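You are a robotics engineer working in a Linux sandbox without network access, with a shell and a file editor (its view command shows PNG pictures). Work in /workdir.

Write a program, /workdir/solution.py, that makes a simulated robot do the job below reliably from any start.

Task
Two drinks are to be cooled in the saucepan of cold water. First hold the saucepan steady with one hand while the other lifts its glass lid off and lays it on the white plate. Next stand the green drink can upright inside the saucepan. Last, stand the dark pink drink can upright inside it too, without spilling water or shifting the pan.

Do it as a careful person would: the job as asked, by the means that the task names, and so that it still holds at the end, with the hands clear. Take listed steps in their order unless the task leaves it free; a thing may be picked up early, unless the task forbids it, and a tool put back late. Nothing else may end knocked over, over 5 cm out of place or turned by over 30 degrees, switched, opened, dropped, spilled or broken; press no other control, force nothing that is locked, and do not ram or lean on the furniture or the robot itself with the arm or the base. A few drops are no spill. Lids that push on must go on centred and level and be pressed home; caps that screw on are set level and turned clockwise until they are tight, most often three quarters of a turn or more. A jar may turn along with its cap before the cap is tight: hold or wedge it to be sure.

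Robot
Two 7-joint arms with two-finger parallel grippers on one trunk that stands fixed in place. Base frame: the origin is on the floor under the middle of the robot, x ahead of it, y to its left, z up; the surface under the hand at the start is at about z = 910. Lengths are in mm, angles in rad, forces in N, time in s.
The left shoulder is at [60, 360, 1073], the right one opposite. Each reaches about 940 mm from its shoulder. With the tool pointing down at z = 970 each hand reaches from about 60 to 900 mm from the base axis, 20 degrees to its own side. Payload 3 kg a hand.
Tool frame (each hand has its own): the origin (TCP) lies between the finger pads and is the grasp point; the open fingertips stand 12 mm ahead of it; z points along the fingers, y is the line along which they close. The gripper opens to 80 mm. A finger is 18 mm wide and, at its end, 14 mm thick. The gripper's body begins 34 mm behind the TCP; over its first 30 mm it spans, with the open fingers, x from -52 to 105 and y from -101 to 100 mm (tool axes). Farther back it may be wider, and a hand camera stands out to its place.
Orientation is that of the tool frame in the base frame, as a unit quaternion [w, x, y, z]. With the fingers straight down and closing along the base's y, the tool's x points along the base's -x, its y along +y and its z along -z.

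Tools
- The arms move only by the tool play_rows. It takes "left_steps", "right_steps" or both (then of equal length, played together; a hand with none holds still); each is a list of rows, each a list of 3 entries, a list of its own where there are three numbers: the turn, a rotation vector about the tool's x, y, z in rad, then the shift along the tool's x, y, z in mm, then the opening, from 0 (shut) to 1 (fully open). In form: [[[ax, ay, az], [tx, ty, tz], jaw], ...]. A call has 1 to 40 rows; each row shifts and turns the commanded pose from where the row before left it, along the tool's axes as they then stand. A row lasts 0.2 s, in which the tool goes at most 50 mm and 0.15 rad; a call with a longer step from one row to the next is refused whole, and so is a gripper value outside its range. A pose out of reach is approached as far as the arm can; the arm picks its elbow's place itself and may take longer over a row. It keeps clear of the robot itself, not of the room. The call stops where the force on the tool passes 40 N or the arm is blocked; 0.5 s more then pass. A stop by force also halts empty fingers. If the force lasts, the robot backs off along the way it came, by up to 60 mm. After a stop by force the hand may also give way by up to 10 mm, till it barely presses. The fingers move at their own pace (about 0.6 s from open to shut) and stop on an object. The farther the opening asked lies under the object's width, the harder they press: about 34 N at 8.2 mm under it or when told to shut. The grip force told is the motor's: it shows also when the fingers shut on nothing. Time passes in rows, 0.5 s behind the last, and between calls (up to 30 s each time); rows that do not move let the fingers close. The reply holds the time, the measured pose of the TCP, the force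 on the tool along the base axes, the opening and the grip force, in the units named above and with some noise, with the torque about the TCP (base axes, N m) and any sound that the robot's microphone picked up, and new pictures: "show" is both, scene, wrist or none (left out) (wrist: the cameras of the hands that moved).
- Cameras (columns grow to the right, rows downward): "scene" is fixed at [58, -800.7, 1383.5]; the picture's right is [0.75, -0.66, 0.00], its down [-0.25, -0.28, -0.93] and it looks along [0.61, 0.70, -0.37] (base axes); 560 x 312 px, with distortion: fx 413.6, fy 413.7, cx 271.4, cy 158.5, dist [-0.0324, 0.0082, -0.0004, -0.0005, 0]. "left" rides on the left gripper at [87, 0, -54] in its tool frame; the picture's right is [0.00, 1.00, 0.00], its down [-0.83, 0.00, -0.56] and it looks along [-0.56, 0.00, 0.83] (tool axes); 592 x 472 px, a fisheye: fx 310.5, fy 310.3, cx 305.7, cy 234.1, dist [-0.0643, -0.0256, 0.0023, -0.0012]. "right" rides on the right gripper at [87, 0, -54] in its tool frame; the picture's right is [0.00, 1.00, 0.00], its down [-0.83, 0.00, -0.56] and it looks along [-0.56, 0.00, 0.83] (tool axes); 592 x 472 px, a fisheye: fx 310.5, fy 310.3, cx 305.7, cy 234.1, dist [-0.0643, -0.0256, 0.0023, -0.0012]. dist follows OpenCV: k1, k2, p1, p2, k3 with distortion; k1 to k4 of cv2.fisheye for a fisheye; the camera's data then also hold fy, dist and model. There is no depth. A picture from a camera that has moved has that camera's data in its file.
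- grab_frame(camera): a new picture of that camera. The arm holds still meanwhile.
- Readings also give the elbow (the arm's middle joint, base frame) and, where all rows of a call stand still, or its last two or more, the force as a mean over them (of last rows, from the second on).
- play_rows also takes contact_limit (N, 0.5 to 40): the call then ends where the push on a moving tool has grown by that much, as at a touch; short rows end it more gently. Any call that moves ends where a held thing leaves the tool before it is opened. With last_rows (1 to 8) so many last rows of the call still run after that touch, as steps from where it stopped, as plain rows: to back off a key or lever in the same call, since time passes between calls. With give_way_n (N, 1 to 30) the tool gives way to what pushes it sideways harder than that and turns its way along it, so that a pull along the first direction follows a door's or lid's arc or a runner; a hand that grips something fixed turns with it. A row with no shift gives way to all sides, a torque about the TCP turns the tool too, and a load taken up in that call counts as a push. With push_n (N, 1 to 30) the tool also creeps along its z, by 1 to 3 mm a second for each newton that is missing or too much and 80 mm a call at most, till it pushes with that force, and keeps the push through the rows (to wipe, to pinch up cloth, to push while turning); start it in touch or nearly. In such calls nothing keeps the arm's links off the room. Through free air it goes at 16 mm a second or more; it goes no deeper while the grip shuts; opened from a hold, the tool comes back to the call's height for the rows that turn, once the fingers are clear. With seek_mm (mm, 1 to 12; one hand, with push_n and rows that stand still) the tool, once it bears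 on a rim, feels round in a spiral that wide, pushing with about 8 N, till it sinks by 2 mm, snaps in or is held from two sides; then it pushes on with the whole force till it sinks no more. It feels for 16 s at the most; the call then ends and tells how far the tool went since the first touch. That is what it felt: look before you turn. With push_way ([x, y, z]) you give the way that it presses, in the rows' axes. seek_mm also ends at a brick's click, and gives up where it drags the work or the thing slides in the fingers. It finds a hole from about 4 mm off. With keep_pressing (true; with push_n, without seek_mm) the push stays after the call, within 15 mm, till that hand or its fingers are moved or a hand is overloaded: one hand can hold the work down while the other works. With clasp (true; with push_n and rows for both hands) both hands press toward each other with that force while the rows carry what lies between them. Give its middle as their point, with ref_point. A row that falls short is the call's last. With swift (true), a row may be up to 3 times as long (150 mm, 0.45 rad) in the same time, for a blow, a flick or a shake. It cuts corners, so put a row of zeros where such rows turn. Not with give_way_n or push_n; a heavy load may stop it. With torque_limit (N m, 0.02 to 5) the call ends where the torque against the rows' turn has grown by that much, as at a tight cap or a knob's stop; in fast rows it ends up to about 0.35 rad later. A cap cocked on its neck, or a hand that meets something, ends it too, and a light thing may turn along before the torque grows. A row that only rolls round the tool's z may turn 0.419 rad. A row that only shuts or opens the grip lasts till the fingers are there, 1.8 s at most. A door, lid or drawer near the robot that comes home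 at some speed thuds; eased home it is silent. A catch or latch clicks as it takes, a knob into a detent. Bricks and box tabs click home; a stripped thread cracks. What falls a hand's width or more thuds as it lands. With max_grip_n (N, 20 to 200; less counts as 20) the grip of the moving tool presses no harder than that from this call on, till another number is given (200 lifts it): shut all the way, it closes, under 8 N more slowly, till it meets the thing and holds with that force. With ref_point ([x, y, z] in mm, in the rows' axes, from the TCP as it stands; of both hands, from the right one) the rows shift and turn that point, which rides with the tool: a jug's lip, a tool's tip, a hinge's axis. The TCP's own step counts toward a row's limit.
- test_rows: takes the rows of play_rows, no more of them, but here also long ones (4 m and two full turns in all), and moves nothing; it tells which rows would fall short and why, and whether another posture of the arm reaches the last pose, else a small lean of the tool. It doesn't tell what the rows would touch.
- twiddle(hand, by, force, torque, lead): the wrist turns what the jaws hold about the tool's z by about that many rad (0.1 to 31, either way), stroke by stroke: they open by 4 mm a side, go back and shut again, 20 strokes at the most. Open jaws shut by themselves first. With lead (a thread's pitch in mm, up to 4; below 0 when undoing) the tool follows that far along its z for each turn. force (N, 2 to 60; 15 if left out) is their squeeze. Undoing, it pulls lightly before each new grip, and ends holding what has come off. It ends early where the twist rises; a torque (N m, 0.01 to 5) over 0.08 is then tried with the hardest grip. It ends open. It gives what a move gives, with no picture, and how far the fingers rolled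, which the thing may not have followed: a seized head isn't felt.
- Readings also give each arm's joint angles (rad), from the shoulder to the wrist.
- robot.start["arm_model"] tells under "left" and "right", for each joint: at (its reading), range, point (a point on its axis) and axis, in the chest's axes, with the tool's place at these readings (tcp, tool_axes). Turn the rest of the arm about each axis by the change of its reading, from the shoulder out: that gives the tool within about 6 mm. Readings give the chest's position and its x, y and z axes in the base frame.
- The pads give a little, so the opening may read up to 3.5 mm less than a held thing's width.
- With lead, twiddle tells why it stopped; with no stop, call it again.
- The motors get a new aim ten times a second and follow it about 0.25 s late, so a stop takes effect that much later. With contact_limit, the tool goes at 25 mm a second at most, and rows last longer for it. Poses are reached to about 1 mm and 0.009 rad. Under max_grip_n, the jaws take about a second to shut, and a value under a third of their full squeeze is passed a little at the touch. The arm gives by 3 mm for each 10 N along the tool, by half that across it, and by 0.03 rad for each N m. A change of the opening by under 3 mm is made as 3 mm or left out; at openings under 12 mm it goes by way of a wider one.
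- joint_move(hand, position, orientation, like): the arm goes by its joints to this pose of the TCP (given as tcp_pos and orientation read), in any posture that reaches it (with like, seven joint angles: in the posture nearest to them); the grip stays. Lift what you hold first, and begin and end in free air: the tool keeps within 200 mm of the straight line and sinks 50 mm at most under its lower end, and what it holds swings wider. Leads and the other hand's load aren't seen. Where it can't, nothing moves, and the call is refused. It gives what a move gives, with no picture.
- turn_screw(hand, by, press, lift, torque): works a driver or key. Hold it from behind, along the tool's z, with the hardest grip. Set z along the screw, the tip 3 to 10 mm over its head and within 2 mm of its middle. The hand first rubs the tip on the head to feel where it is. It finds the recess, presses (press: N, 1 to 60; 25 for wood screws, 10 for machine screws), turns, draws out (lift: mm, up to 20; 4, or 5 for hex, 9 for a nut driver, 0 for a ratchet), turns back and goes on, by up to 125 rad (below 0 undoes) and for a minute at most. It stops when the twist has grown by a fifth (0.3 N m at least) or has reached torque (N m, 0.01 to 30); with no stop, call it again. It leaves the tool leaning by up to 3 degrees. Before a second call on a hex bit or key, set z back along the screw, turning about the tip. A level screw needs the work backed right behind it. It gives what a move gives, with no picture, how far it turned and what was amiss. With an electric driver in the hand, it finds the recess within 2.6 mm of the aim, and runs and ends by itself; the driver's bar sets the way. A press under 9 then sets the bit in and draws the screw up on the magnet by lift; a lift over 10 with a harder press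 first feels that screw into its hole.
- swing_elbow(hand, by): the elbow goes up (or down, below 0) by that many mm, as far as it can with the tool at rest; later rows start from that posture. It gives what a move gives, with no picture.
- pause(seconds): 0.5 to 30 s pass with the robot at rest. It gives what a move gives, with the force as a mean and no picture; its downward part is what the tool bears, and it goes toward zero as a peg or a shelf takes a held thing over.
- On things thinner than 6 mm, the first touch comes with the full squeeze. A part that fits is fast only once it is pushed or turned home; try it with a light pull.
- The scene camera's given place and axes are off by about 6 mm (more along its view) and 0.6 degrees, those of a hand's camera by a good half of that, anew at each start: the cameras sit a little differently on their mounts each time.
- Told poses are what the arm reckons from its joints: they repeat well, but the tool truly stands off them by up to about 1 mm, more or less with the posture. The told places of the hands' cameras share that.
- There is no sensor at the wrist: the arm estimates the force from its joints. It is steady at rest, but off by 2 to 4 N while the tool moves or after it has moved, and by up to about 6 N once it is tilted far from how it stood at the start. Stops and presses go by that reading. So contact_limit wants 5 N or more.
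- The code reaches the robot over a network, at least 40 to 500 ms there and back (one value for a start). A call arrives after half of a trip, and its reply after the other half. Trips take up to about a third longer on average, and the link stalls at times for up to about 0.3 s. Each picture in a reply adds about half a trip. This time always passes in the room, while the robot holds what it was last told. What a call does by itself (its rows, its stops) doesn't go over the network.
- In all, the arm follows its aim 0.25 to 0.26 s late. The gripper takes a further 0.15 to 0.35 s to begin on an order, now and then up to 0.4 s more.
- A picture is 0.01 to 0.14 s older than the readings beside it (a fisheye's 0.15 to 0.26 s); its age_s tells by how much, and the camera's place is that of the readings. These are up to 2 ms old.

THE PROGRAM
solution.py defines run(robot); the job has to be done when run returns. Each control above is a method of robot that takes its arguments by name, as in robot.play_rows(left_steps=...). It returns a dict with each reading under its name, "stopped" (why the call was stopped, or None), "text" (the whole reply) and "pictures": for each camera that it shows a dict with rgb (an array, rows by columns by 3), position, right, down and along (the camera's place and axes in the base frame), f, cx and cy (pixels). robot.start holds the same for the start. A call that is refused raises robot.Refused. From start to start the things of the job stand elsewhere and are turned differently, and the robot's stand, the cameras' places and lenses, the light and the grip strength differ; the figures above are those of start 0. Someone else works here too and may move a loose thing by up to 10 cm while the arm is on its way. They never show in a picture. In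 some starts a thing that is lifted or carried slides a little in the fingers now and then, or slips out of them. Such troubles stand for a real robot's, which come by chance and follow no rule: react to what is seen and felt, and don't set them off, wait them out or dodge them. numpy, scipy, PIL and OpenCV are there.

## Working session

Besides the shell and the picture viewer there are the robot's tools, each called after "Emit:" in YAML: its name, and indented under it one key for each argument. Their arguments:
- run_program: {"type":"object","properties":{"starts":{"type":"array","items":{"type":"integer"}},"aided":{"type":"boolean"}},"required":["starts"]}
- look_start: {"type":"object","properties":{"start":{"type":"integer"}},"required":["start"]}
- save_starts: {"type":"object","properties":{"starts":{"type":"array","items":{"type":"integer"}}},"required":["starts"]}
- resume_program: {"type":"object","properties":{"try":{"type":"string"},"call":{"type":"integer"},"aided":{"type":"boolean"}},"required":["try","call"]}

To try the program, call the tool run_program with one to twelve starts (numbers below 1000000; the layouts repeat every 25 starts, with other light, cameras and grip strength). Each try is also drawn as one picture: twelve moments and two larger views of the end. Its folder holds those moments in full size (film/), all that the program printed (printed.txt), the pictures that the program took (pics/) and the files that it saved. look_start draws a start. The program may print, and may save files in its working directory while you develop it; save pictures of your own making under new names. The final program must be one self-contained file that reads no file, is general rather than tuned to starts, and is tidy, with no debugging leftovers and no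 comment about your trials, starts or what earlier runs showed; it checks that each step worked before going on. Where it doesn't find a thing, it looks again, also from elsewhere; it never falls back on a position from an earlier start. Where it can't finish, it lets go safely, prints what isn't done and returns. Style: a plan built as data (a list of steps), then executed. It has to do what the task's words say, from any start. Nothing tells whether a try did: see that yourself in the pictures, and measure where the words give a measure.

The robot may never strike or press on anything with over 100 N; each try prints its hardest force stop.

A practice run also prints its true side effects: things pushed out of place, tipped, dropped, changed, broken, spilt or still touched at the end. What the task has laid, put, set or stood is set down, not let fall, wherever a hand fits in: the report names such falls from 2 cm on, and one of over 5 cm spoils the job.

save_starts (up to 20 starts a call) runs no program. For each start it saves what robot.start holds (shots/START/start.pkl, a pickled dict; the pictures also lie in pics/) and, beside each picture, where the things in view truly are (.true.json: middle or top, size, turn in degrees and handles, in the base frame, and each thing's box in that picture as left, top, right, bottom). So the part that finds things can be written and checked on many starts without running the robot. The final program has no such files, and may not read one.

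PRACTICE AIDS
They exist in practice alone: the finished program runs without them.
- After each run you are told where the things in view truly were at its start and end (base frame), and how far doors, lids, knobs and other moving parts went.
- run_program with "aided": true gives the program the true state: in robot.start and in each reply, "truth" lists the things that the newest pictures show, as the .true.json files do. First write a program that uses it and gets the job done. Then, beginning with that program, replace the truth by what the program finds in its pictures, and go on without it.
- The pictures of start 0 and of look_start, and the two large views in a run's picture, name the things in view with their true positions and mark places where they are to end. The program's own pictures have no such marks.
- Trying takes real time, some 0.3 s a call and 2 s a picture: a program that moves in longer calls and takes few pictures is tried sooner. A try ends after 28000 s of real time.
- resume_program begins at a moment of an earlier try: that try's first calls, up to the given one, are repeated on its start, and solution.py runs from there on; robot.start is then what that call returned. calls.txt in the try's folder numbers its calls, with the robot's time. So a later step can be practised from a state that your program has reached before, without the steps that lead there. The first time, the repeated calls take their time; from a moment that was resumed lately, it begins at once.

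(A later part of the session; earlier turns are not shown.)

```bash
cd /workdir && wc -l src/*.py && cat src/a_head.py src/b_arm.py src/c_world.py
```

```text
  107 src/a_head.py
  120 src/b_arm.py
  120 src/c_world.py
  267 src/d_plan.py
  336 src/e_vision.py
   95 src/f_hands.py
  312 src/g_job.py
 1357 total
"""Cool two drink cans in a saucepan of water.

One hand holds the pan by its handle while the other lays the lid on the plate;
then the green and the pink can are stood in the pan. Things are found by
fitting their outlines to the camera pictures, and moves are chosen among
sampled grasps with a model of both arms. Units: mm, rad, N, s; base frame.
"""
from dataclasses import dataclass, replace
from typing import Callable, NamedTuple

import cv2
import numpy as np
from scipy.spatial.transform import Rotation

SIDES = ("left", "right")
OTHER = {"left": "right", "right": "left"}
CANS = ("green can", "pink can")
MATE = dict(zip(CANS, CANS[::-1]))
UP = np.array([0.0, 0.0, 1.0])

# The counter; depths count from its front edge.
COUNTER_Z = 910.0
WALL_DEPTH = 622.0
SILL_DEPTH, SILL_Z = 555.0, 1142.0
FREE_Z = 1065.0  # nothing that stands on the counter reaches this high

# The things; heights count from a thing's foot.
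PAN_RADIUS, PAN_INSIDE, PAN_HEIGHT, PAN_FLOOR = 89.0, 83.0, 91.0, 5.0
HANDLE_END, HANDLE_HEIGHT = 255.0, 83.0
LID_RADIUS, LID_SEAT, LID_ON_PLATE = 90.0, 86.0, 12.0
KNOB_RADIUS, KNOB_TOP = 20.0, 58.0
PLATE_RADIUS, PLATE_HEIGHT = 99.0, 20.0
CAN_RADIUS, CAN_HEIGHT = 29.0, 134.0
SLOT_OFFSET = 37.0  # from the pan's axis to the axis of a can in it

JAW_SPAN = 80.0


class Trouble(Exception):
    """A step did not go as planned."""


# ---------------------------------------------------------------- geometry

def heading(angle):
    """Level unit vectors at the given angles from the base's x."""
    angle = np.asarray(angle, float)
    return np.stack([np.cos(angle), np.sin(angle), np.zeros_like(angle)], -1)


def bearing(vector):
    return np.arctan2(vector[..., 1], vector[..., 0])


def level_distance(a, b):
    return np.hypot(a[..., 0] - b[..., 0], a[..., 1] - b[..., 1])


def at_height(point, z):
    return point + (np.asarray(z) - point[..., 2])[..., None] * UP


def unit(vectors):
    return vectors / (np.linalg.norm(vectors, axis=-1, keepdims=True) + 1e-9)


def lattice(*spans):
    """All combinations of the given coordinates, as rows."""
    return np.stack(np.meshgrid(*spans, indexing="ij"), -1).reshape(-1, len(spans)).astype(float)


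def handle_height(reach):
    """The height of the handle's middle at a distance from the pan's axis."""
    return HANDLE_HEIGHT + 0.16 * np.maximum(0, reach - 190)


def turned(axis, angle):
    """Rotation matrices about an axis."""
    return Rotation.from_rotvec(np.asarray(angle, float)[..., None] * axis).as_matrix()


def turn_between(start, end):
    """Rotation vectors, in base axes, that take one set of axes to another."""
    m = end @ np.swapaxes(start, -1, -2)
    skew = np.stack([m[..., 2, 1] - m[..., 1, 2], m[..., 0, 2] - m[..., 2, 0],
                     m[..., 1, 0] - m[..., 0, 1]], -1) / 2
    sine = np.linalg.norm(skew, axis=-1) + 1e-12
    angle = np.arctan2(sine, (np.trace(m, axis1=-2, axis2=-1) - 1) / 2)
    return skew * (angle / sine)[..., None]


def tool_axes(azimuth, lean=0.0, roll=0.0):
    """Axes of a tool that points down, leant toward an azimuth and rolled about its z."""
    down = np.diag([-1.0, 1.0, -1.0])
    return turned(UP, azimuth) @ turned([0, -1, 0], lean) @ down @ turned(UP, roll)


def lifted(pose, height):
    return pose[0] + height * UP, pose[1]


def between(start, end, share):
    """The pose (position, axes) at a share of the straight way from one pose to another."""
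    turn = Rotation.from_rotvec(share * turn_between(start[1], end[1])).as_matrix()
    return start[0] + share * (end[0] - start[0]), turn @ start[1]


# ---------------------------------------------------------------- the arms

class Arm:
    """Kinematics and bulk of one arm. Postures come in batches of shape (n, 7)."""

    # Modified Denavit-Hartenberg rows: length, offset, twist in quarter turns.
    LINKS = ((0, 0, 0), (0, 0, -1), (0, 316, 1), (82.5, 0, 1), (-82.5, 384, -1), (0, 0, 1), (88, 0, 1))
    TOOL_LENGTH = 207.0
    WRIST_REACH = 717.0
    STRAIGHT_ELBOW = 0.47
    # Balls that enclose the right arm: frame (7 is the tool), x, y, z, radius. The last four are fingers.
    BALLS = np.array(
        [(1, 0, -160, 0, 60), (2, 0, 0, -95, 60), (2, 45, 30, -40, 58), (2, 82, 55, 0, 58),
         (3, 0, 0, 55, 58), (3, -50, 45, 30, 58), (3, -82, 105, 0, 60), (4, 0, 0, -225, 58),
         (4, 0, 40, -180, 48), (4, 0, 78, -125, 34), (4, 0, 90, -65, 36), (4, 0, 80, 0, 52),
         (4, 0, 5, 0, 56), (5, 45, 5, 0, 52), (5, 88, 35, 0, 50), (5, 88, -15, 0, 48),
         (7, 0, 0, -137, 47), (7, 0, 62, -123, 30), (7, 0, -62, -123, 30),
         (7, 92, 0, -62, 20), (7, 60, 0, -78, 14), (7, -35, 0, -58, 24)]
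        + [(7, 0, y, -58 + abs(y) / 20, 26) for y in range(-81, 82, 27)]
        + [(7, 0, y, -82, 32) for y in range(-78, 79, 39)]
        + [(7, 0, s * y, z, r) for s in (-1, 1) for y, z, r in ((48, 3, 10), (56, -20, 12))], float)
    RADII = BALLS[:, 4]
    BODY = np.arange(len(BALLS)) < len(BALLS) - 4

    def __init__(self, side, start):
        model = start["arm_model"][side]
        self.side = side
        self.shoulder = np.add(start["chest position"], model["point"][0])
        self.low, self.high = np.array(model["range"], float).T
        self.low[3] = self.STRAIGHT_ELBOW
        self.mirror = np.sign(model["axis"][0][2])  # the left arm is the mirror image of the right one
        self.signs = np.array([self.mirror, 1, self.mirror, -1, self.mirror, -1, self.mirror])
        self.ball_frames, self.ball_places = self.BALLS[:, 0].astype(int), self.BALLS[:, 1:4].copy()
        for frame, place in zip(self.ball_frames, self.ball_places):
            place[2 if frame in (1, 3, 5) else 1] *= self.mirror

    def frames(self, postures):
        """Origins (n, 8, 3) and axes (n, 8, 3, 3) of the seven links and the tool."""
        angles = postures * self.signs + [0, 0, 0, 0, 0, np.pi, 0]
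        cos, sin = np.cos(angles).T[..., None], np.sin(angles).T[..., None]
        x, y, z = (np.tile(axis, (len(angles), 1)) for axis in np.eye(3))
        origin, origins, axes = self.shoulder, [], []
        for (length, offset, twist), c, s in zip(self.LINKS, cos, sin):
            if twist:
                y, z = twist * z, -twist * y
            origin = origin + length * x + offset * z
            x, y = c * x + s * y, c * y - s * x
            origins.append(origin)
            axes.append(np.stack([x, y, z], -1))
        origins.append(origin + self.TOOL_LENGTH * z)
        axes.append(np.stack([-x, -y, z], -1))
        return np.stack(origins, 1), np.stack(axes, 1)

    def pose(self, posture):
        origins, axes = self.frames(posture[None])
        return origins[0, 7], axes[0, 7]

    def balls(self, postures):
        """Centres of the enclosing balls, for postures of any leading shape."""
        origins, axes = self.frames(postures.reshape(-1, 7))
        centres = origins[:, self.ball_frames] + np.einsum("nbij,bj->nbi", axes[:, self.ball_frames], self.ball_places)
        return centres.reshape(postures.shape[:-1] + self.ball_places.shape).astype(np.float32)

    def may_reach(self, pose):
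        """A quick test of poses against the arm's length alone."""
        offset = pose[0] - self.TOOL_LENGTH * pose[1][..., 2] - self.shoulder
        axial = (offset * pose[1][..., 2]).sum(-1)
        radial = np.sqrt(np.maximum((offset ** 2).sum(-1) - axial ** 2, 0))
        return np.hypot(axial, radial - self.LINKS[6][0]) < self.WRIST_REACH

    def solve(self, postures, pose, rounds):
        """Go to poses by the least joint motion, as the robot does: (postures, reached)."""
        for done in range(rounds + 1):
            origins, axes = self.frames(postures)
            error = np.hstack([(pose[0] - origins[:, 7]) / 1000, turn_between(axes[:, 7], pose[1])])
            if done == rounds:
                break
            spin = axes[:, :7, :, 2] * self.signs[:, None]
            columns = np.concatenate([np.cross(spin, origins[:, 7:] - origins[:, :7]) / 1000, spin], 2)
            gram = np.swapaxes(columns, 1, 2) @ columns + 2e-5 * np.eye(6)
            step = (columns @ np.linalg.solve(gram, error[..., None]))[..., 0]
            step /= np.maximum(1, np.abs(step).max(1, keepdims=True) / 0.4)
            postures = np.clip(postures + step, self.low + 0.08, self.high - 0.08)
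        return postures, np.linalg.norm(error, axis=1) < 1e-3

    def follow(self, postures, poses, steps=4):
        """Postures (n, m, 7) along straight legs through poses, and whether all were reached."""
        track, fine = [postures], np.ones(len(postures), bool)
        for start, end in zip(poses, poses[1:]):
            for step in range(1, steps + 1):
                postures, reached = self.solve(postures, between(start, end, step / steps), 4)
                fine &= reached
                track.append(postures)
        return np.stack(track, 1), fine

    def postures_at(self, pose, rng):
        """One posture, with a random place of the elbow, for each of many poses."""
        count = len(pose[0])
        direction = bearing(pose[0] - self.shoulder)
        seeds = np.tile([0.0, 0.4, 0.0, 1.6, 0.0, 1.1, 0.0], (count, 1))
        seeds[:, 2] = rng.normal(0, 0.85, count)
        seeds[:, 0] = self.mirror * direction - 0.8 * seeds[:, 2]
        roll = self.mirror * (direction + np.pi / 2 - bearing(pose[1][:, :, 1]))
        middle = (self.low[6] + self.high[6]) / 2
        seeds[:, 6] = (roll - middle + np.pi) % (2 * np.pi) - np.pi + middle
        return self.solve(seeds, pose, 20)

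    def strain(self, track):
        """A cost for tracks that come near joint limits or wind the joints a long way."""
        room = np.minimum(track - self.low, self.high - track).min((1, 2))
        travel = np.abs(np.diff(track, axis=1)).max(2).sum(1)
        return 6 * np.maximum(0, 0.35 - room) + 0.15 * travel


def ball_gap(centres, radii, others, other_radii):
    """The least gap from each set of balls (..., b, 3) to one other set (c, 3)."""
    squares = (centres ** 2).sum(-1)[..., None] + (others ** 2).sum(-1) - 2 * centres @ others.T
    return (np.sqrt(np.maximum(squares, 0)) - np.float32(radii[:, None] + other_radii)).min((-1, -2))


# ---------------------------------------------------------------- what is known of the room

# The bulk of a carried thing: radius, height, and how far it may slide down in the fingers.
LOADS = {"lid": (LID_RADIUS, 30, 12), **dict.fromkeys(CANS, (CAN_RADIUS, CAN_HEIGHT, 24))}


@dataclass
class Thing:
    foot: np.ndarray  # the middle of its underside
    yaw: float = 0.0  # where the pan's handle points
    trust: float = 0.0  # how well the best picture has shown it at this place


def drums_of(name, thing):
    """Upright cylinders (x, y, radius, bottom, top, radius of the hollow) that enclose a thing."""
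    if name == "pan":
        parts = [(0, PAN_RADIUS, 0, PAN_HEIGHT)]
        parts += [(reach, 13, HANDLE_HEIGHT - 7, handle_height(reach) + 7) for reach in np.arange(105, HANDLE_END, 20)]
    elif name == "lid":
        parts = [(0, LID_RADIUS, 0, 15), (0, 62, 0, 30), (0, KNOB_RADIUS, 0, KNOB_TOP)]
    elif name == "plate":
        parts = [(0, PLATE_RADIUS, 0, PLATE_HEIGHT)]
    else:
        parts = [(0, CAN_RADIUS, 0, CAN_HEIGHT - 10), (0, CAN_RADIUS - 4, 0, CAN_HEIGHT)]
    z = thing.foot[2]
    return [(*(thing.foot + reach * heading(thing.yaw))[:2], radius, z + bottom, z + top,
             PAN_INSIDE if (name, reach) == ("pan", 0) else -np.inf) for reach, radius, bottom, top in parts]


def balls_of(name, feet):
    """Centres and radii of balls that cover a can, or the lid's rim, at each of some places."""
    if name == "lid":
        offsets, radius = 86 * heading(np.arange(40) * np.pi / 20) + 9 * UP, 11.0
    else:
        offsets, radius = np.linspace(15 * UP, (CAN_HEIGHT - 18) * UP, 7), CAN_RADIUS + 4
    centres = np.float32(np.reshape(feet, (-1, 1, 3)) + offsets).reshape(-1, 3)
    return centres, np.full(len(centres), radius)


def box_gap(across, above):
    """Signed distance to a solid, from the signed distances to two faces at right angles."""
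    return np.hypot(np.maximum(across, 0), np.maximum(above, 0)) + np.minimum(np.maximum(across, above), 0)


class World:
    """The counter's front edge and the things on the counter, as last seen."""

    def __init__(self):
        self.things = {}
        self.inward = None  # level unit vector from the front edge toward the wall
        self.edge = None  # the front edge's distance from the base's origin

    def depth(self, points):
        return points @ self.inward - self.edge

    def sideways(self, points):
        """How far points lie along the counter beyond the outermost of the things."""
        along = np.cross(UP, self.inward)
        spread = [thing.foot @ along for thing in self.things.values()]
        return np.maximum(points @ along - max(spread), min(spread) - points @ along)

    def room_gap(self, centres, radii):
        """Gap from balls to the counter, the wall, the sill and the counter's unsurveyed ends."""
        depth, z = self.depth(centres), centres[..., 2]
        gaps = [z - COUNTER_Z, WALL_DEPTH - depth, box_gap(SILL_DEPTH - depth, SILL_Z - z),
                box_gap(300 - depth, 270 - self.sideways(centres))]
        return np.minimum.reduce(gaps) - radii

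    def thing_gap(self, names, centres, radius=0.0, half_height=0.0):
        """Gap from points, or from upright cylinders round them, to the named things."""
        gap = np.full(centres.shape[:-1], 1e3, np.float32)
        for name in names:
            for x, y, size, bottom, top, hollow in np.float32(drums_of(name, self.things[name])):
                distance = np.hypot(centres[..., 0] - x, centres[..., 1] - y)
                across = np.maximum(distance - size, hollow - distance) - radius
                above = np.maximum(centres[..., 2] - top, bottom - centres[..., 2]) - half_height
                gap = np.minimum(gap, box_gap(across, above))
        return gap

    def others(self, *names):
        return [name for name in self.things if name not in names]

    def arm_gap(self, balls, but=None):
        """The least gap from an arm to the room and to all things but one, for each posture."""
        gaps = np.minimum(self.room_gap(balls, Arm.RADII) - 10,
                          self.thing_gap(self.others(but), balls) - Arm.RADII)
        return gaps.min(-1)

    def load_gap(self, name, feet, berth=0.0):
        """Gap from a carried thing, widened by a berth, to the wall and the other things."""
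        radius, height, sag = LOADS[name]
        gap = self.thing_gap(self.others(name), feet + (height - sag) / 2 * UP, radius + berth, (height + sag) / 2)
        return np.minimum(gap, WALL_DEPTH - radius - self.depth(feet))

    def supposing(self, name, thing):
        """A copy of this world in which one thing is elsewhere."""
        world = World()
        world.inward, world.edge, world.things = self.inward, self.edge, {**self.things, name: thing}
        return world

    def apart(self, name, other):
        return level_distance(self.things[name].foot, self.things[other].foot)

    def covered(self):
        return self.things["lid"].foot[2] > COUNTER_Z + LID_SEAT / 2

    def in_pan(self, name):
        return self.apart(name, "pan") < PAN_INSIDE - 15

    def places_for(self, name):
        """Where a thing may go: the lid on the plate, a can in the pan across from the other one."""
        if name == "lid":
            return np.array([self.things["plate"].foot + LID_ON_PLATE * UP])
        floor, mate = self.things["pan"].foot + PAN_FLOOR * UP, MATE[name]
        if not self.in_pan(mate):
            return floor + SLOT_OFFSET * heading(np.arange(12) * np.pi / 6)
        offset = (PAN_INSIDE + CAN_RADIUS - self.apart(mate, "pan")) / 2
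        return floor + offset * heading([bearing(floor - self.things[mate].foot)])
```

```bash
cd /workdir && cat src/d_plan.py
```

```text
# ---------------------------------------------------------------- planning

TAKE = ("hover", "near", "grasp")
CARRY = ("raised", "aloft", "via", "above")
LEAVE = ("down", "off", "away")
MIN_GAP, MIN_ARM_GAP = 5.0, 16.0
LID_GRIP = 46.0  # the TCP's height over the foot of the held lid


@dataclass
class Motion:
    """One way for a hand to take a thing and, for a transfer, to put it elsewhere."""
    side: str
    name: str
    cost: float
    poses: dict  # name of a waypoint: (position, axes)
    entry: np.ndarray  # the posture at the "hover" waypoint
    track: np.ndarray  # postures along the whole motion, the one at the grasp first
    origin: Thing  # where it expects the thing
    choice: int = 0  # which of the thing's places it goes to
    place: np.ndarray = None  # where the thing's foot ends

    def through(self, *keys):
        return [self.poses[key] for key in keys if key in self.poses]

    def shift(self, keys, by):
        for key in set(keys) & set(self.poses):
            self.poses[key] = (self.poses[key][0] + by, self.poses[key][1])


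def shortfall(gap, wanted):
    return np.maximum(0, 1 - gap / wanted)


def headroom(world, balls):
    """How far an arm keeps over anything that may stand on the counter."""
    return (box_gap(-60 - world.depth(balls), balls[..., 2] - FREE_Z) - Arm.RADII).min(-1)


def in_free_air(world, balls):
    return (headroom(world, balls) > 0) & (world.arm_gap(balls) > 12)


def approach(arm, postures, grasp):
    """The waypoints close before a grasp pose and, in free air, above it."""
    position, axes = grasp
    near, far = position - 70 * axes[..., 2], position - 110 * axes[..., 2]
    hang = position[:, 2] - (arm.balls(postures)[..., 2] - Arm.RADII)[:, Arm.BALLS[:, 0] >= 5].min(1)
    return (near, axes), (at_height(far, np.maximum(FREE_Z + 25 + hang, FREE_Z + 100)), axes)


def select(poses, keep):
    return {name: (position[keep], axes[keep]) for name, (position, axes) in poses.items()}


def reachable(arm, poses, limit, rng):
    """Indices of samples that the arm can grasp and that lie within its length, and its postures there."""
    keep = np.flatnonzero(np.all([arm.may_reach(pose) for pose in poses.values()], 0))[:limit]
    postures, reached = arm.postures_at(select(poses, keep)["grasp"], rng)
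    return keep[reached], postures[reached]


def rate_motions(world, arm, name, poses, postures, costs, ends):
    """Follow sampled waypoints from their grasps and return the sound motions, best first."""
    inward, fine = arm.follow(postures, [poses[key] for key in TAKE[::-1]], 3)
    outward, reached = arm.follow(postures, [poses[key] for key in ("grasp",) + CARRY + LEAVE if key in poses])
    keep = np.flatnonzero(fine & reached)
    track = np.concatenate([inward, outward], 1)[keep]
    balls = arm.balls(track)
    gap = world.arm_gap(balls, but=name).min(1)
    coming = balls[:, :inward.shape[1]]
    palm_gap = (world.thing_gap([name], coming) - Arm.RADII)[..., Arm.BODY].min((1, 2))
    sound = (gap > MIN_GAP) & (palm_gap > (0 if name in CANS else MIN_GAP)) & in_free_air(world, coming[:, -1])
    costs = costs[keep] + arm.strain(track) + 3 * shortfall(np.minimum(gap, palm_gap) if name == "pan" else gap, 25)
    motions = [Motion(arm.side, name, costs[i], select(poses, keep[i]), inward[keep[i], -1], track[i],
                      replace(world.things[name]), *ends[keep[i]]) for i in np.flatnonzero(sound)]
    return sorted(motions, key=lambda motion: motion.cost)


def carried_path(poses):
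    """Closely spaced TCP positions (..., m, 3) along the carrying legs of a transfer."""
    corners = [poses[key][0] for key in CARRY]
    return np.concatenate([np.linspace(a, b, 12, axis=-2) for a, b in zip(corners, corners[1:])], -2)


def grip_offsets(name, lean, azimuth):
    """From a thing's foot to the TCP. A can is held as deep as keeps the palm off its rim."""
    if name == "lid":
        return np.tile(LID_GRIP * UP, (len(lean), 1))
    short = 4 * np.sin(lean)
    depth = np.minimum(28, (30 - (CAN_RADIUS - 4.5 - short) * np.sin(lean)) / np.cos(lean))
    return (CAN_HEIGHT - depth)[:, None] * UP - short[:, None] * heading(azimuth)


def plan_transfers(world, arm, name, rng, count=40000):
    """Ways for one hand to carry the lid or a can, upright, to where it belongs."""
    choices = rng.integers(len(world.places_for(name)), size=count)
    foot, places = world.things[name].foot, world.places_for(name)[choices]
    lean = np.maximum(0, rng.uniform(-0.15, 1.15, count))
    flipped = rng.random(count) < 0.25
    azimuths = [bearing(point - arm.shoulder) + rng.normal(0, 1, count) * rng.choice([0.15, 0.8], count)
                for point in (foot, places)]
    first, last = (tool_axes(azimuth, lean, np.pi * flipped) for azimuth in azimuths)
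    start, end = foot + grip_offsets(name, lean, azimuths[0]), places + grip_offsets(name, lean, azimuths[1])
    grip = (start - foot)[:, 2]

    clear = COUNTER_Z + PAN_HEIGHT + 15 + LOADS[name][2] + grip
    extra = rng.choice([0, 0, 45, 90, 150], count)
    detour = rng.choice([0, 0, 1], count) * rng.uniform(-220, 220, count)
    inboard = rng.choice([0, 110], count) * np.sin(lean)
    aloft = at_height(start - inboard[:, None] * heading(azimuths[0]), clear + extra)
    above = at_height(end, clear + extra * rng.integers(2, size=count))
    via = at_height((aloft + above) / 2, clear + extra) + detour[:, None] * heading(bearing(end - start) + np.pi / 2)
    poses = {"grasp": (start, first), "raised": (start + 28 * UP, first), "aloft": (aloft, first),
             "via": (via, between((aloft, first), (above, last), 0.5)[1]), "above": (above, last),
             "down": (end, last), "off": (end - 25 * last[..., 2] + 30 * UP, last)}
    costs = 1.2 * lean ** 2 + 0.5 * flipped + extra / 200 + np.abs(detour) / 400

    keep, postures = reachable(arm, poses, 1500, rng)
    feet = carried_path(select(poses, keep)) - grip[keep, None, None] * UP
    strides = np.linalg.norm(np.diff(feet, axis=1), axis=-1)
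    costs[keep] += (strides * shortfall(world.load_gap(name, feet[:, 1:], berth=15), 14)).sum(1) / 50
    passes = world.load_gap(name, feet).min(1) > MIN_GAP
    keep, postures = keep[passes], postures[passes]
    if not len(keep):
        return []
    poses = select(poses, keep)
    poses["near"], poses["hover"] = approach(arm, postures, poses["grasp"])
    poses["away"] = (at_height((end - 80 * last[..., 2])[keep], poses["hover"][0][:, 2]), last[keep])
    return rate_motions(world, arm, name, poses, postures, costs[keep], list(zip(choices[keep], places[keep])))


def plan_holds(world, arm, rng, count=20000):
    """Ways for one hand to grip the pan's handle, from above or slanted round it."""
    pan = world.things["pan"]
    reach = rng.uniform(135, 225, count)
    lean = rng.uniform(-1.0, 1.0, count)
    slant = rng.choice([0, 1, 1], count) * rng.uniform(-1.1, 1.1, count)
    flipped = rng.random(count) < 0.5
    position = pan.foot + reach[:, None] * heading(pan.yaw) + handle_height(reach)[:, None] * UP
    axes = turned(heading(pan.yaw), slant) @ tool_axes(np.full(count, pan.yaw + np.pi), lean, np.pi * flipped)
    costs = 0.5 * lean ** 2 + 2.0 * np.abs(slant) + np.abs(reach - 190) / 100
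    keep, postures = reachable(arm, {"grasp": (position, axes)}, 3000, rng)
    if not len(keep):
        return []
    poses = {"grasp": (position[keep], axes[keep])}
    poses["near"], poses["hover"] = approach(arm, postures, poses["grasp"])
    return rate_motions(world, arm, "pan", poses, postures, costs[keep], [()] * len(keep))


def best_pair(arm, transfers, held, hold_costs, bound=np.inf):
    """The cheapest (cost, index of a hold, transfer of the lid) that keep apart, if under a bound."""
    best = None
    for transfer in transfers:
        alive = np.flatnonzero(hold_costs + transfer.cost < bound)
        gap = np.full(len(alive), np.inf)
        path = np.vstack([carried_path(transfer.poses)[::2],
                          np.linspace(transfer.poses["above"][0], transfer.poses["down"][0], 6)])
        obstacles = [(balls, Arm.RADII) for balls in arm.balls(transfer.track)]
        for balls, radii in obstacles + [balls_of("lid", foot) for foot in path - LID_GRIP * UP]:
            gap = np.minimum(gap, ball_gap(held[alive], Arm.RADII, balls, radii))
            costs = hold_costs[alive] + transfer.cost + 10 * shortfall(gap, 55) ** 2
            keep = (gap > MIN_ARM_GAP) & (costs < bound)
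            alive, gap, costs = alive[keep], gap[keep], costs[keep]
            if not len(alive):
                break
        else:
            bound = costs.min()
            best = (bound, alive[costs.argmin()], transfer)
    return best


def plan_lid_move(world, arms, rng):
    """The best hold on the handle and transfer of the lid; more are drawn where room is tight."""
    best, bound = None, np.inf
    for draw, side in enumerate(SIDES * 4):
        if draw >= len(SIDES) and bound < 3.5:
            break
        holder = arms[OTHER[side]]
        transfers = plan_transfers(world, arms[side], "lid", rng)
        holds = plan_holds(world, holder, rng) if transfers else []
        if holds:
            held = holder.balls(np.array([hold.track[0] for hold in holds]))
            pair = best_pair(arms[side], transfers, held, np.array([hold.cost for hold in holds]), bound)
            if pair:
                bound, best = pair[0], (holds[pair[1]], pair[2])
    if best is None:
        raise Trouble("the hands cannot reach the handle, the lid and the plate together")
    return best


def plan_can_move(world, arms, name, rng):
    """The best transfer of a can into the pan that leaves a good place for the other can."""
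    def by_either_hand(scene, can):
        return sorted((motion for arm in arms.values() for motion in plan_transfers(scene, arm, can, rng)),
                      key=lambda motion: motion.cost)

    def cost_of_both(motion):
        sequels = by_either_hand(world.supposing(name, Thing(motion.place)), MATE[name])
        return motion.cost + (sequels[0].cost if sequels else 20)

    by_place = {}
    for motion in by_either_hand(world, name):
        by_place.setdefault(motion.choice, motion)
    choices = list(by_place.values())[:5]
    if not choices:
        raise Trouble(f"neither hand can bring the {name} to the pan")
    return min(choices, key=cost_of_both) if len(choices) > 1 else choices[0]


def plan_route(world, arm, start, goal, other_balls, rng):
    """Postures that lead an arm through free air to a goal."""
    def gaps(postures):
        balls = arm.balls(postures)
        return np.minimum.reduce([headroom(world, balls) + 15, world.arm_gap(balls),
                                  ball_gap(balls, Arm.RADII, other_balls, Arm.RADII) - 10])

    wanted = min(25, gaps(np.array([start, goal])).min() - 3)

    def clear(route):
        return all(gaps(np.linspace(a, b, 3 + int(np.abs(b - a).max() / 0.05))).min() > wanted
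                   for a, b in zip(route, route[1:]))

    if clear([start, goal]):
        return [start, goal]
    for spread in np.linspace(0.1, 0.9, 1500):
        shares = np.sort(rng.random(rng.integers(1, 3)))[:, None]
        stops = start + shares * (goal - start) + rng.normal(0, spread, (len(shares), 7))
        stops = np.clip(stops, arm.low + 0.15, arm.high - 0.15)
        if gaps(stops).min() > wanted and clear([start, *stops, goal]):
            return [start, *stops, goal]
    raise Trouble(f"the {arm.side} arm has no free way")


def plan_retreat(world, arm, posture, other_balls, rng, count=300):
    """Two poses that take an empty hand back and up into free air with the most room round it."""
    position, axes = arm.pose(posture)
    back = rng.uniform(0, 100, (count, 1)) * axes[:, 2]
    first = position - back + rng.uniform(0, 60, (count, 1)) * UP
    second = at_height(first - back / 2 + rng.normal(0, 25, (count, 3)), FREE_Z + rng.uniform(90, 200, count))
    poses = [(np.broadcast_to(point, (count, 3)), np.tile(axes, (count, 1, 1))) for point in (position, first, second)]
    track, reached = arm.follow(np.tile(posture, (count, 1)), poses, 6)
    balls = arm.balls(track)
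    gaps = np.minimum(world.arm_gap(balls), ball_gap(balls, Arm.RADII, other_balls, Arm.RADII) - MIN_GAP)
    pinch = np.maximum(0, np.minimum(gaps[:, 0], 20) - gaps.min(1))
    best = (pinch + shortfall(gaps, 25).mean(1) + 8 * ~reached + 3 * ~in_free_air(world, balls[:, -1])).argmin()
    return (first[best], axes), (second[best], axes)


def plan_lookout(world, arm, posture, point, other_balls, rng, count=1000):
    """A posture in free air, well clear of some balls, from which the camera sees a point."""
    spot = point + rng.uniform(0, 600, count)[:, None] * heading(rng.uniform(-np.pi, np.pi, count))
    spot = at_height(spot, COUNTER_Z + rng.uniform(340, 470, count))
    away = level_distance(spot, point)
    azimuth = bearing(point - spot + 120 * heading(bearing(spot - arm.shoulder)))
    lean = np.clip(np.arctan2(away, 400) - 0.4 + rng.normal(0, 0.1, count), 0, 0.7)
    postures, keep = arm.postures_at((spot, tool_axes(azimuth, lean)), rng)
    balls = arm.balls(postures)
    keep &= in_free_air(world, balls) & (world.arm_gap(balls) > 60) & (spot[:, 0] > arm.shoulder[0] + 200)
    costs = np.abs(away - 90) / 150 + 0.3 * np.abs(postures - posture).max(1) + np.abs(postures[:, 2])
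    costs += arm.strain(postures[:, None])
    for index in np.flatnonzero(keep)[np.argsort(costs[keep])]:
        if ball_gap(balls[index], Arm.RADII, other_balls, np.resize(Arm.RADII, len(other_balls))) > 90:
            return postures[index]
    raise Trouble(f"the {arm.side} arm has nowhere to look from")
```

```bash
cd /workdir && cat src/e_vision.py
```

```text
# ---------------------------------------------------------------- pictures

def blurred(image, sigma):
    return cv2.GaussianBlur(image, (0, 0), sigma)


def edge_field(rgb):
    """Edges as vectors at twice their normal's angle, whose length nears 1 with their contrast."""
    image = blurred(np.sqrt(np.float32(rgb) + 6), 0.9)
    across, down = (cv2.Sobel(image, cv2.CV_32F, dx, 1 - dx, scale=1 / 8) for dx in (1, 0))
    field = np.stack([(across ** 2 - down ** 2).mean(-1), 2 * (across * down).mean(-1)], -1)
    contrast = np.sqrt((across ** 2 + down ** 2).mean(-1, keepdims=True)) + 1e-6
    return field / (contrast * (contrast + 0.35))


def tint_maps(rgb):
    """For each telling colour, how much each pixel speaks for (1) or against (-1) it."""
    image = blurred(np.float32(rgb), 1.0) + 6
    red, green, blue = np.moveaxis(np.log(image), -1, 0)
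    light = green - np.median(green[green > np.log(14)])

    def all_over(*margins):
        return np.clip(np.minimum.reduce(margins) / 0.12, 0, 1)

    lime = all_over(green - red - 0.05, green - blue - 0.1)
    berry = all_over(red - green - 0.2, blue - green + 0.08)
    return {"green": lime - berry, "pink": berry - lime,
            "floor": all_over(red - green - 0.25, green - blue - 0.05),
            "white": np.clip(2 * light - 0.5, -1, 1), "black": np.clip(-2 * light - 0.5, -1, 1)}


class View:
    """A hand camera's picture, ready to be compared with outlines."""

    FIELD = 1.05  # the lens sees this far off its axis

    def __init__(self, picture, tool):
        self.camera, self.tool = picture, tool
        self.eye = np.array(picture["position"], float)
        self.axes = np.array([picture[key] for key in ("right", "down", "along")], float).T
        self.field, self.spread_fields = edge_field(picture["rgb"]), {}
        self.tints = tint_maps(picture["rgb"])
        self.free = np.zeros(self.field.shape[:2], np.float32)  # 1 where the robot hides nothing
        self.free[3:-45, 3:-3] = 1

    def pixel_size(self, point):
        return np.linalg.norm(self.eye - point) / self.camera["f"]

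    def edges(self, grain):
        """The edges, spread over so many pixels, less the texture round them."""
        sigma = np.ceil(2 * grain) / 2
        if sigma not in self.spread_fields:
            spread = blurred(self.field, sigma) - 0.5 * blurred(self.field, 2 + 2.5 * sigma)
            self.spread_fields[sigma] = spread * np.float32(np.hypot(1, sigma / 2.5))
        return self.spread_fields[sigma]

    def project(self, points):
        """Pixel coordinates; points outside the lens's field land far outside the picture."""
        x, y, z = np.moveaxis(np.float32((points - self.eye) @ self.axes), -1, 0)
        f, fy, cx, cy, terms = (np.float32(self.camera[key]) for key in ("f", "fy", "cx", "cy", "dist"))
        off_axis = np.hypot(x, y) + 1e-6
        angle = np.arctan2(off_axis, z)
        radius = np.where(angle < self.FIELD, angle + angle ** 3 * np.polyval(terms[::-1], angle ** 2), 3)
        return np.float32(np.stack([f * radius * x / off_axis + cx, fy * radius * y / off_axis + cy], -1))

    def hide(self, polygon):
        cv2.fillPoly(self.free, [np.int32(self.project(polygon))], 0)

    def hide_gripper(self, width):
        finger = np.array([(68, -30), (68, -22), (56, -5), (56, 11), (31, 11), (31, -28)], float)
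        half = np.vstack([(0, -70), (130, -70), (130, -30), finger - [(JAW_SPAN - width) / 2, 0]])
        corners = np.insert(np.vstack([half, half[::-1] * [-1, 1]]), 0, 9, axis=1)
        position, axes = self.tool
        self.hide(position + np.linspace(corners[:-1], corners[1:], 8, axis=1).reshape(-1, 3) @ axes.T)

    def hide_balls(self, centres, radii):
        for centre, radius in zip(centres, radii):
            ray = centre - self.eye
            if ray @ self.axes[:, 2] > radius:
                first = unit(np.cross(ray, self.axes[:, 0]))
                plane = [first, unit(np.cross(ray, first)), ray]
                self.hide(centre + radius * heading(np.arange(12) * np.pi / 6) @ plane)

    def read(self, image, pixels):
        return cv2.remap(image, pixels, None, cv2.INTER_LINEAR)

    def match(self, points, tangents, grain):
        """How well edges run through points (n, m, 3) along tangents, and whether each is in view."""
        pixels = self.project(points)
        u, v = np.moveaxis(unit(self.project(points + tangents) - pixels), -1, 0)
        field, seen = self.read(self.edges(grain), pixels), self.read(self.free, pixels)
        return seen * (field[..., 0] * (v * v - u * u) - field[..., 1] * 2 * u * v), seen

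    def tint(self, name, points):
        """The mean of a tint over points (n, m, 3); hidden ones count as nought."""
        return self.read(self.tints[name] * self.free, self.project(points)).mean(1)


# Edges of a fully open finger, in tool axes.
FINGER_EDGES = np.array([((9, 48.6, 8), (9, 48.6, -6)), ((9, 54, 8), (9, 54, -6)), ((9, 53, 8.5), (9, 39, 8.5)),
                         ((9, 55.4, -7), (9, 66.2, -22.5)), ((9, 66.2, -23), (9, 66.2, -31)),
                         ((9, 48, -6.5), (-9, 48, -6.2))])


def camera_offset(view):
    """How far a hand's camera sits from its told place, in tool axes, to judge by the open fingers."""
    edges = np.vstack([FINGER_EDGES, FINGER_EDGES * [1, -1, 1]])
    points = np.linspace(edges[:, 0], edges[:, 1], 6).reshape(-1, 3)
    tangents = np.tile(unit(edges[:, 1] - edges[:, 0]), (6, 1))
    position, axes = view.tool
    best = np.zeros(3)
    for step, count in ((0.8, 15), (0.15, 5)):
        offsets = best + step * lattice(*[range(-count, count + 1)] * 3)
        match, _ = view.match(position + (points - offsets[:, None]) @ axes.T, tangents @ axes.T, 0.5)
        best = offsets[match.sum(1).argmax()]
    return best


# ---------------------------------------------------------------- finding things
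# A shape judges states, rows of (x, y, z, yaw), in a view. For each it returns the evidence
# that it stands there, and the share of it that the view would show. FREE marks
# the parts of a state that a fit may change.

STATE_SCALE = np.array([1, 1, 1, 180])  # mm for each unit of a state
DOUBT = 0.3  # the share of a shape that every score counts as not matched


@dataclass
class Round:
    """The shape of a thing that is round about an axis. All pairs are (radius, height)."""
    FREE = (1, 1, 0, 0)
    sure: float  # the score from which it counts as found
    rings: tuple  # circles that show all round
    arcs: tuple = ()  # circles that show on the side that faces the camera
    wall: tuple = ()  # points of the contour of its wall
    skin: tuple = ()  # circles on which its tint shows
    tint: str = ""

    @staticmethod
    def circles(states, eye, pairs, shares, facing):
        """Points, tangents and weights at shares of half of each circle, or of its facing side."""
        feet = states[:, None, :3]
        radius, height = np.repeat(pairs, len(shares), 0).T
        extent = np.arccos(radius / np.maximum(radius, level_distance(feet, eye))) if facing else np.pi
        outward = heading(bearing(eye - feet) + extent * np.tile(shares, len(pairs)))
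        return feet + radius[:, None] * outward + height[:, None] * UP, np.cross(UP, outward), np.minimum(1, extent)

    def judge(self, view, states, grain):
        evidence, shown, count = 0, 0, 0
        for pairs, shares in ((self.rings, np.linspace(-1, 1, 21)[1:]), (self.arcs, np.linspace(-0.8, 0.8, 7)),
                              (self.wall, (-1, 1))):
            if pairs:
                points, tangents, weights = self.circles(states, view.eye, pairs, shares, pairs is not self.rings)
                match, seen = view.match(points, UP if pairs is self.wall else tangents, grain)
                evidence, shown = evidence + (weights * match).sum(1), shown + (weights * seen).sum(1)
                count += seen.shape[1]
        evidence, shown = evidence / count, shown / count
        if self.skin:
            points = self.circles(states, view.eye, self.skin, np.linspace(-0.85, 0.85, 7), bool(self.wall))[0]
            evidence += 0.15 * shown * np.tanh(5 * view.tint(self.tint, points))
        if self.skin and self.wall:
            halo = self.circles(states, view.eye, np.add(self.skin, (4, 0)), (-1, 1), True)[0]
            evidence -= 0.25 * np.maximum(0, view.tint(self.tint, halo))
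        return evidence, shown


class Handle:
    """The shape of the pan's handle: a flat bar with round sides."""
    FREE = (0, 0, 0, 1)
    sure = 0.19

    def judge(self, view, states, grain):
        reach = np.linspace(112, HANDLE_END - 12, 20)[:, None]
        along, across = heading(states[:, None, 3]), heading(states[:, None, 3] + np.pi / 2)
        spine = states[:, None, :3] + reach * along + handle_height(reach) * UP
        normal = np.cross(along, unit(view.eye - spine))
        wide, thick = 7 + reach / 55, 5.0
        section = unit(np.stack([wide[:, 0] * (normal * across).sum(-1), thick * normal[..., 2]], -1))
        contour = wide * section[..., :1] * across + thick * section[..., 1:] * UP
        match, seen = view.match(np.hstack([spine + contour, spine - contour]), along, grain)
        broadside = np.tile(np.clip(3 * np.linalg.norm(normal, axis=-1) - 0.9, 0, 1), 2)
        return (broadside * match).mean(1), (broadside * seen).mean(1)


class Counter:
    """The shape of the counter: a state is a point of its front edge and the way to the wall."""
    FREE = (1, 1, 0, 1)
    LINES = ((0, 0, 1.0), (WALL_DEPTH, 0, 0.4), (580, 242, 0.3), (580, 268, 0.3))  # depth, height, weight
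    sure = 0.24

    def judge(self, view, states, grain):
        inward, along = heading(states[:, None, 3]), heading(states[:, None, 3] + np.pi / 2)
        abreast = ((view.eye - states[:, None, :3]) * along).sum(-1, keepdims=True)
        edge = states[:, None, :3] + (abreast + np.linspace(-400, 400, 30)[:, None]) * along
        evidence = 0.3 * (view.tint("floor", edge - 25 * inward) - 2 * view.tint("floor", edge + 25 * inward))
        shown = 0
        for depth, height, weight in self.LINES:
            match, seen = view.match(edge + depth * inward + height * UP, along, 3 if depth else grain)
            evidence, shown = evidence + weight * match.mean(1), shown + weight * seen.mean(1)
        return evidence, shown


def can_shape(name, lowest):
    """The shape of a can, without what lies under a height."""
    arcs = tuple(arc for arc in ((28, 116.5), (29, 19), (27.5, 7)) if arc[1] > lowest)
    wall = tuple((CAN_RADIUS, height) for height in np.linspace(lowest + 14, 116, 12))
    return Round(0.30, ((24.3, 134.5),), arcs, wall, wall[1:-1:2], name.split()[0])


SHAPES = {
    "plate": Round(0.34, ((99.5, 20.5),), skin=((85, 17), (50, 8)), tint="white"),
    "lid": Round(0.27, ((82, 14), (90, 10.5), (20.3, 56.5)), ((19, 48), (12, 32)), skin=((12, 57),), tint="black"),
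    "pan": Round(0.18, ((88.5, 91.5), (83.5, 88)), ((85, 5),), tuple((87, height) for height in range(15, 85, 15))),
    **{name: can_shape(name, 0) for name in CANS}}
SHAPES_IN_PAN = {**SHAPES, **{name: can_shape(name, 70) for name in CANS}}


class Fit(NamedTuple):
    state: np.ndarray
    score: float
    shown: float  # how many times over the views show the shape
    trust: float  # 1 for a clear picture from close by, far less for a poor one


def overall(evidence, shown):
    """A score from several views: little that is shown makes for little certainty."""
    return np.sum(evidence, 0) / (np.sum(shown, 0) + DOUBT)


def refine(view, shape, state):
    """The state nearby that fits one view best, its evidence, the share shown, and the trust in it."""
    pixel = view.pixel_size(state[:3] + 60 * UP)
    steps = max(pixel, 0.8) / STATE_SCALE
    for scale, count in ((1.2, 5), (0.35, 2)):
        spans = [range(-count * free, count * free + 1) for free in shape.FREE]
        states = state + scale * steps * lattice(*spans)
        evidence, shown = shape.judge(view, states, 0.55 / pixel)
        best = overall([evidence], [shown]).argmax()
        state = states[best]
    return state, evidence[best], shown[best], (max(evidence[best], 1e-3) / shape.sure / pixel) ** 3


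def fit(views, shape, states):
    """The best of some states, refined."""
    grains = [max(2.5, 2.2 / view.pixel_size(states[:, :3].mean(0) + 60 * UP)) for view in views]
    scores = np.concatenate([overall(*zip(*[shape.judge(view, part, grain) for view, grain in zip(views, grains)]))
                             for part in np.array_split(states, 1 + len(states) // 2000)])
    fits = []
    for _ in range(min(5, len(states))):
        peak = states[scores.argmax()]
        scores[np.linalg.norm((states - peak) * STATE_SCALE, axis=1) < 12] = -1
        refined, evidence, shown, trust = zip(*[refine(view, shape, peak) for view in views])
        fits.append(Fit(np.average(refined, 0, trust), overall(evidence, shown), sum(shown), min(1, sum(trust) / 3)))
    return max(fits, key=lambda found: found.score)


def states_round(point, reach, step=5):
    """States on a level grid within some reach of a point."""
    span = np.arange(-reach, reach + 1, step)
    offsets = lattice(span, span, [0], [0])
    return np.append(point, 0) + offsets[np.linalg.norm(offsets, axis=1) <= reach]


def refit(views, shape, state, elsewhere, trust=0.0):
    """Where views show a thing now: still in its state, or clearly elsewhere; None if neither."""
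    stayed, moved = fit(views, shape, state[None]), fit(views, shape, elsewhere)
    unseen = DOUBT / (stayed.shown + DOUBT)
    if moved.score > max(stayed.score + unseen * shape.sure + 0.04, shape.sure):
        return moved
    if stayed.score < 0.8 * shape.sure:
        return None
    telling = stayed.score > shape.sure and stayed.trust > 0.4 * trust
    return stayed._replace(state=stayed.state if telling else state, trust=max(trust, stayed.trust))


def track(world, views, name):
    """Follow a thing that stands near where it was last seen; returns whether the views show it."""
    thing = world.things[name]
    shape = (SHAPES_IN_PAN if world.in_pan(name) else SHAPES)[name]
    found = refit(views, shape, np.append(thing.foot, 0), states_round(thing.foot, 120), thing.trust)
    if found:
        thing.foot, thing.trust = found.state[:3], found.trust
    return bool(found)


def track_handle(pan, views):
    """Follow the way that the pan's handle points; returns whether the views show it."""
    all_round = lattice(*pan.foot[:, None], np.arange(-np.pi, np.pi, 0.015))
    found = refit(views, Handle(), np.append(pan.foot, pan.yaw), all_round)
    if found:
        pan.yaw = found.state[3]
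    return bool(found)


def seek(world, views, name):
    """Search for a thing wherever it might stand; returns whether it was found."""
    everywhere = lattice(np.arange(160, 1100, 7), np.arange(-850, 850, 7), [COUNTER_Z], [0])
    options = [(SHAPES[name], everywhere + [0, 0, LID_SEAT * (name == "lid"), 0])]
    if name == "lid" and name in world.things:
        on_plate = states_round(world.things["plate"].foot + LID_ON_PLATE * UP, 45)
        options += [(SHAPES[name], everywhere), (SHAPES[name], on_plate)]
    elif name in CANS and name in world.things:
        options += [(SHAPES_IN_PAN[name], states_round(world.things["pan"].foot + PAN_FLOOR * UP, 55))]
    found = max((fit(views, *option) for option in options), key=lambda found: found.score)
    if found.score > SHAPES[name].sure:
        world.things[name] = Thing(found.state[:3], world.things[name].yaw if name == "pan" else 0.0)
    return found.score > SHAPES[name].sure


def find_counter(world, views):
    """Find the front edge of the counter that the things stand on; returns whether it was found."""
    edges, yaws = lattice(np.arange(0, 800, 6), np.arange(-1.6, 1.6, 0.015)).T
    depths = heading(yaws) @ np.transpose([thing.foot for thing in world.things.values()]) - edges[:, None]
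    states = np.column_stack([edges[:, None] * heading(yaws) + COUNTER_Z * UP, yaws])
    state, score, _, _ = fit(views, Counter(), states[(depths.min(1) > 25) & (depths.max(1) < WALL_DEPTH - 15)])
    if score > Counter.sure:
        world.inward, world.edge = heading(state[3]), state[:3] @ heading(state[3])
    return score > Counter.sure


def unrolled(view, name, foot):
    """The level streaks on a can's label or the lid's knob: two rows to a mm, from the foot up."""
    radius, top = (KNOB_RADIUS - 3, KNOB_TOP) if name == "lid" else (CAN_RADIUS, CAN_HEIGHT)
    outward = heading(bearing(view.eye - foot) + np.linspace(-0.9, 0.9, 48))
    points = foot + np.arange(-10, top + 5, 0.5)[:, None, None] * UP + radius * outward
    patch = view.read(np.log(np.float32(view.camera["rgb"]) + 10), view.project(points))
    return np.tanh(30 * np.gradient(cv2.GaussianBlur(patch, (0, 0), sigmaX=2, sigmaY=1.5), axis=0))


def slide_between(before, after):
    """How far a held thing has slid down between two unrolled pictures; nought if they don't tell."""
    first = int(0.48 * len(before))
    likeness = cv2.matchTemplate(after, before[first:-14], cv2.TM_CCOEFF_NORMED)[:, 0]
    return (first - likeness.argmax()) / 2 if likeness.max() > 0.42 else 0
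```

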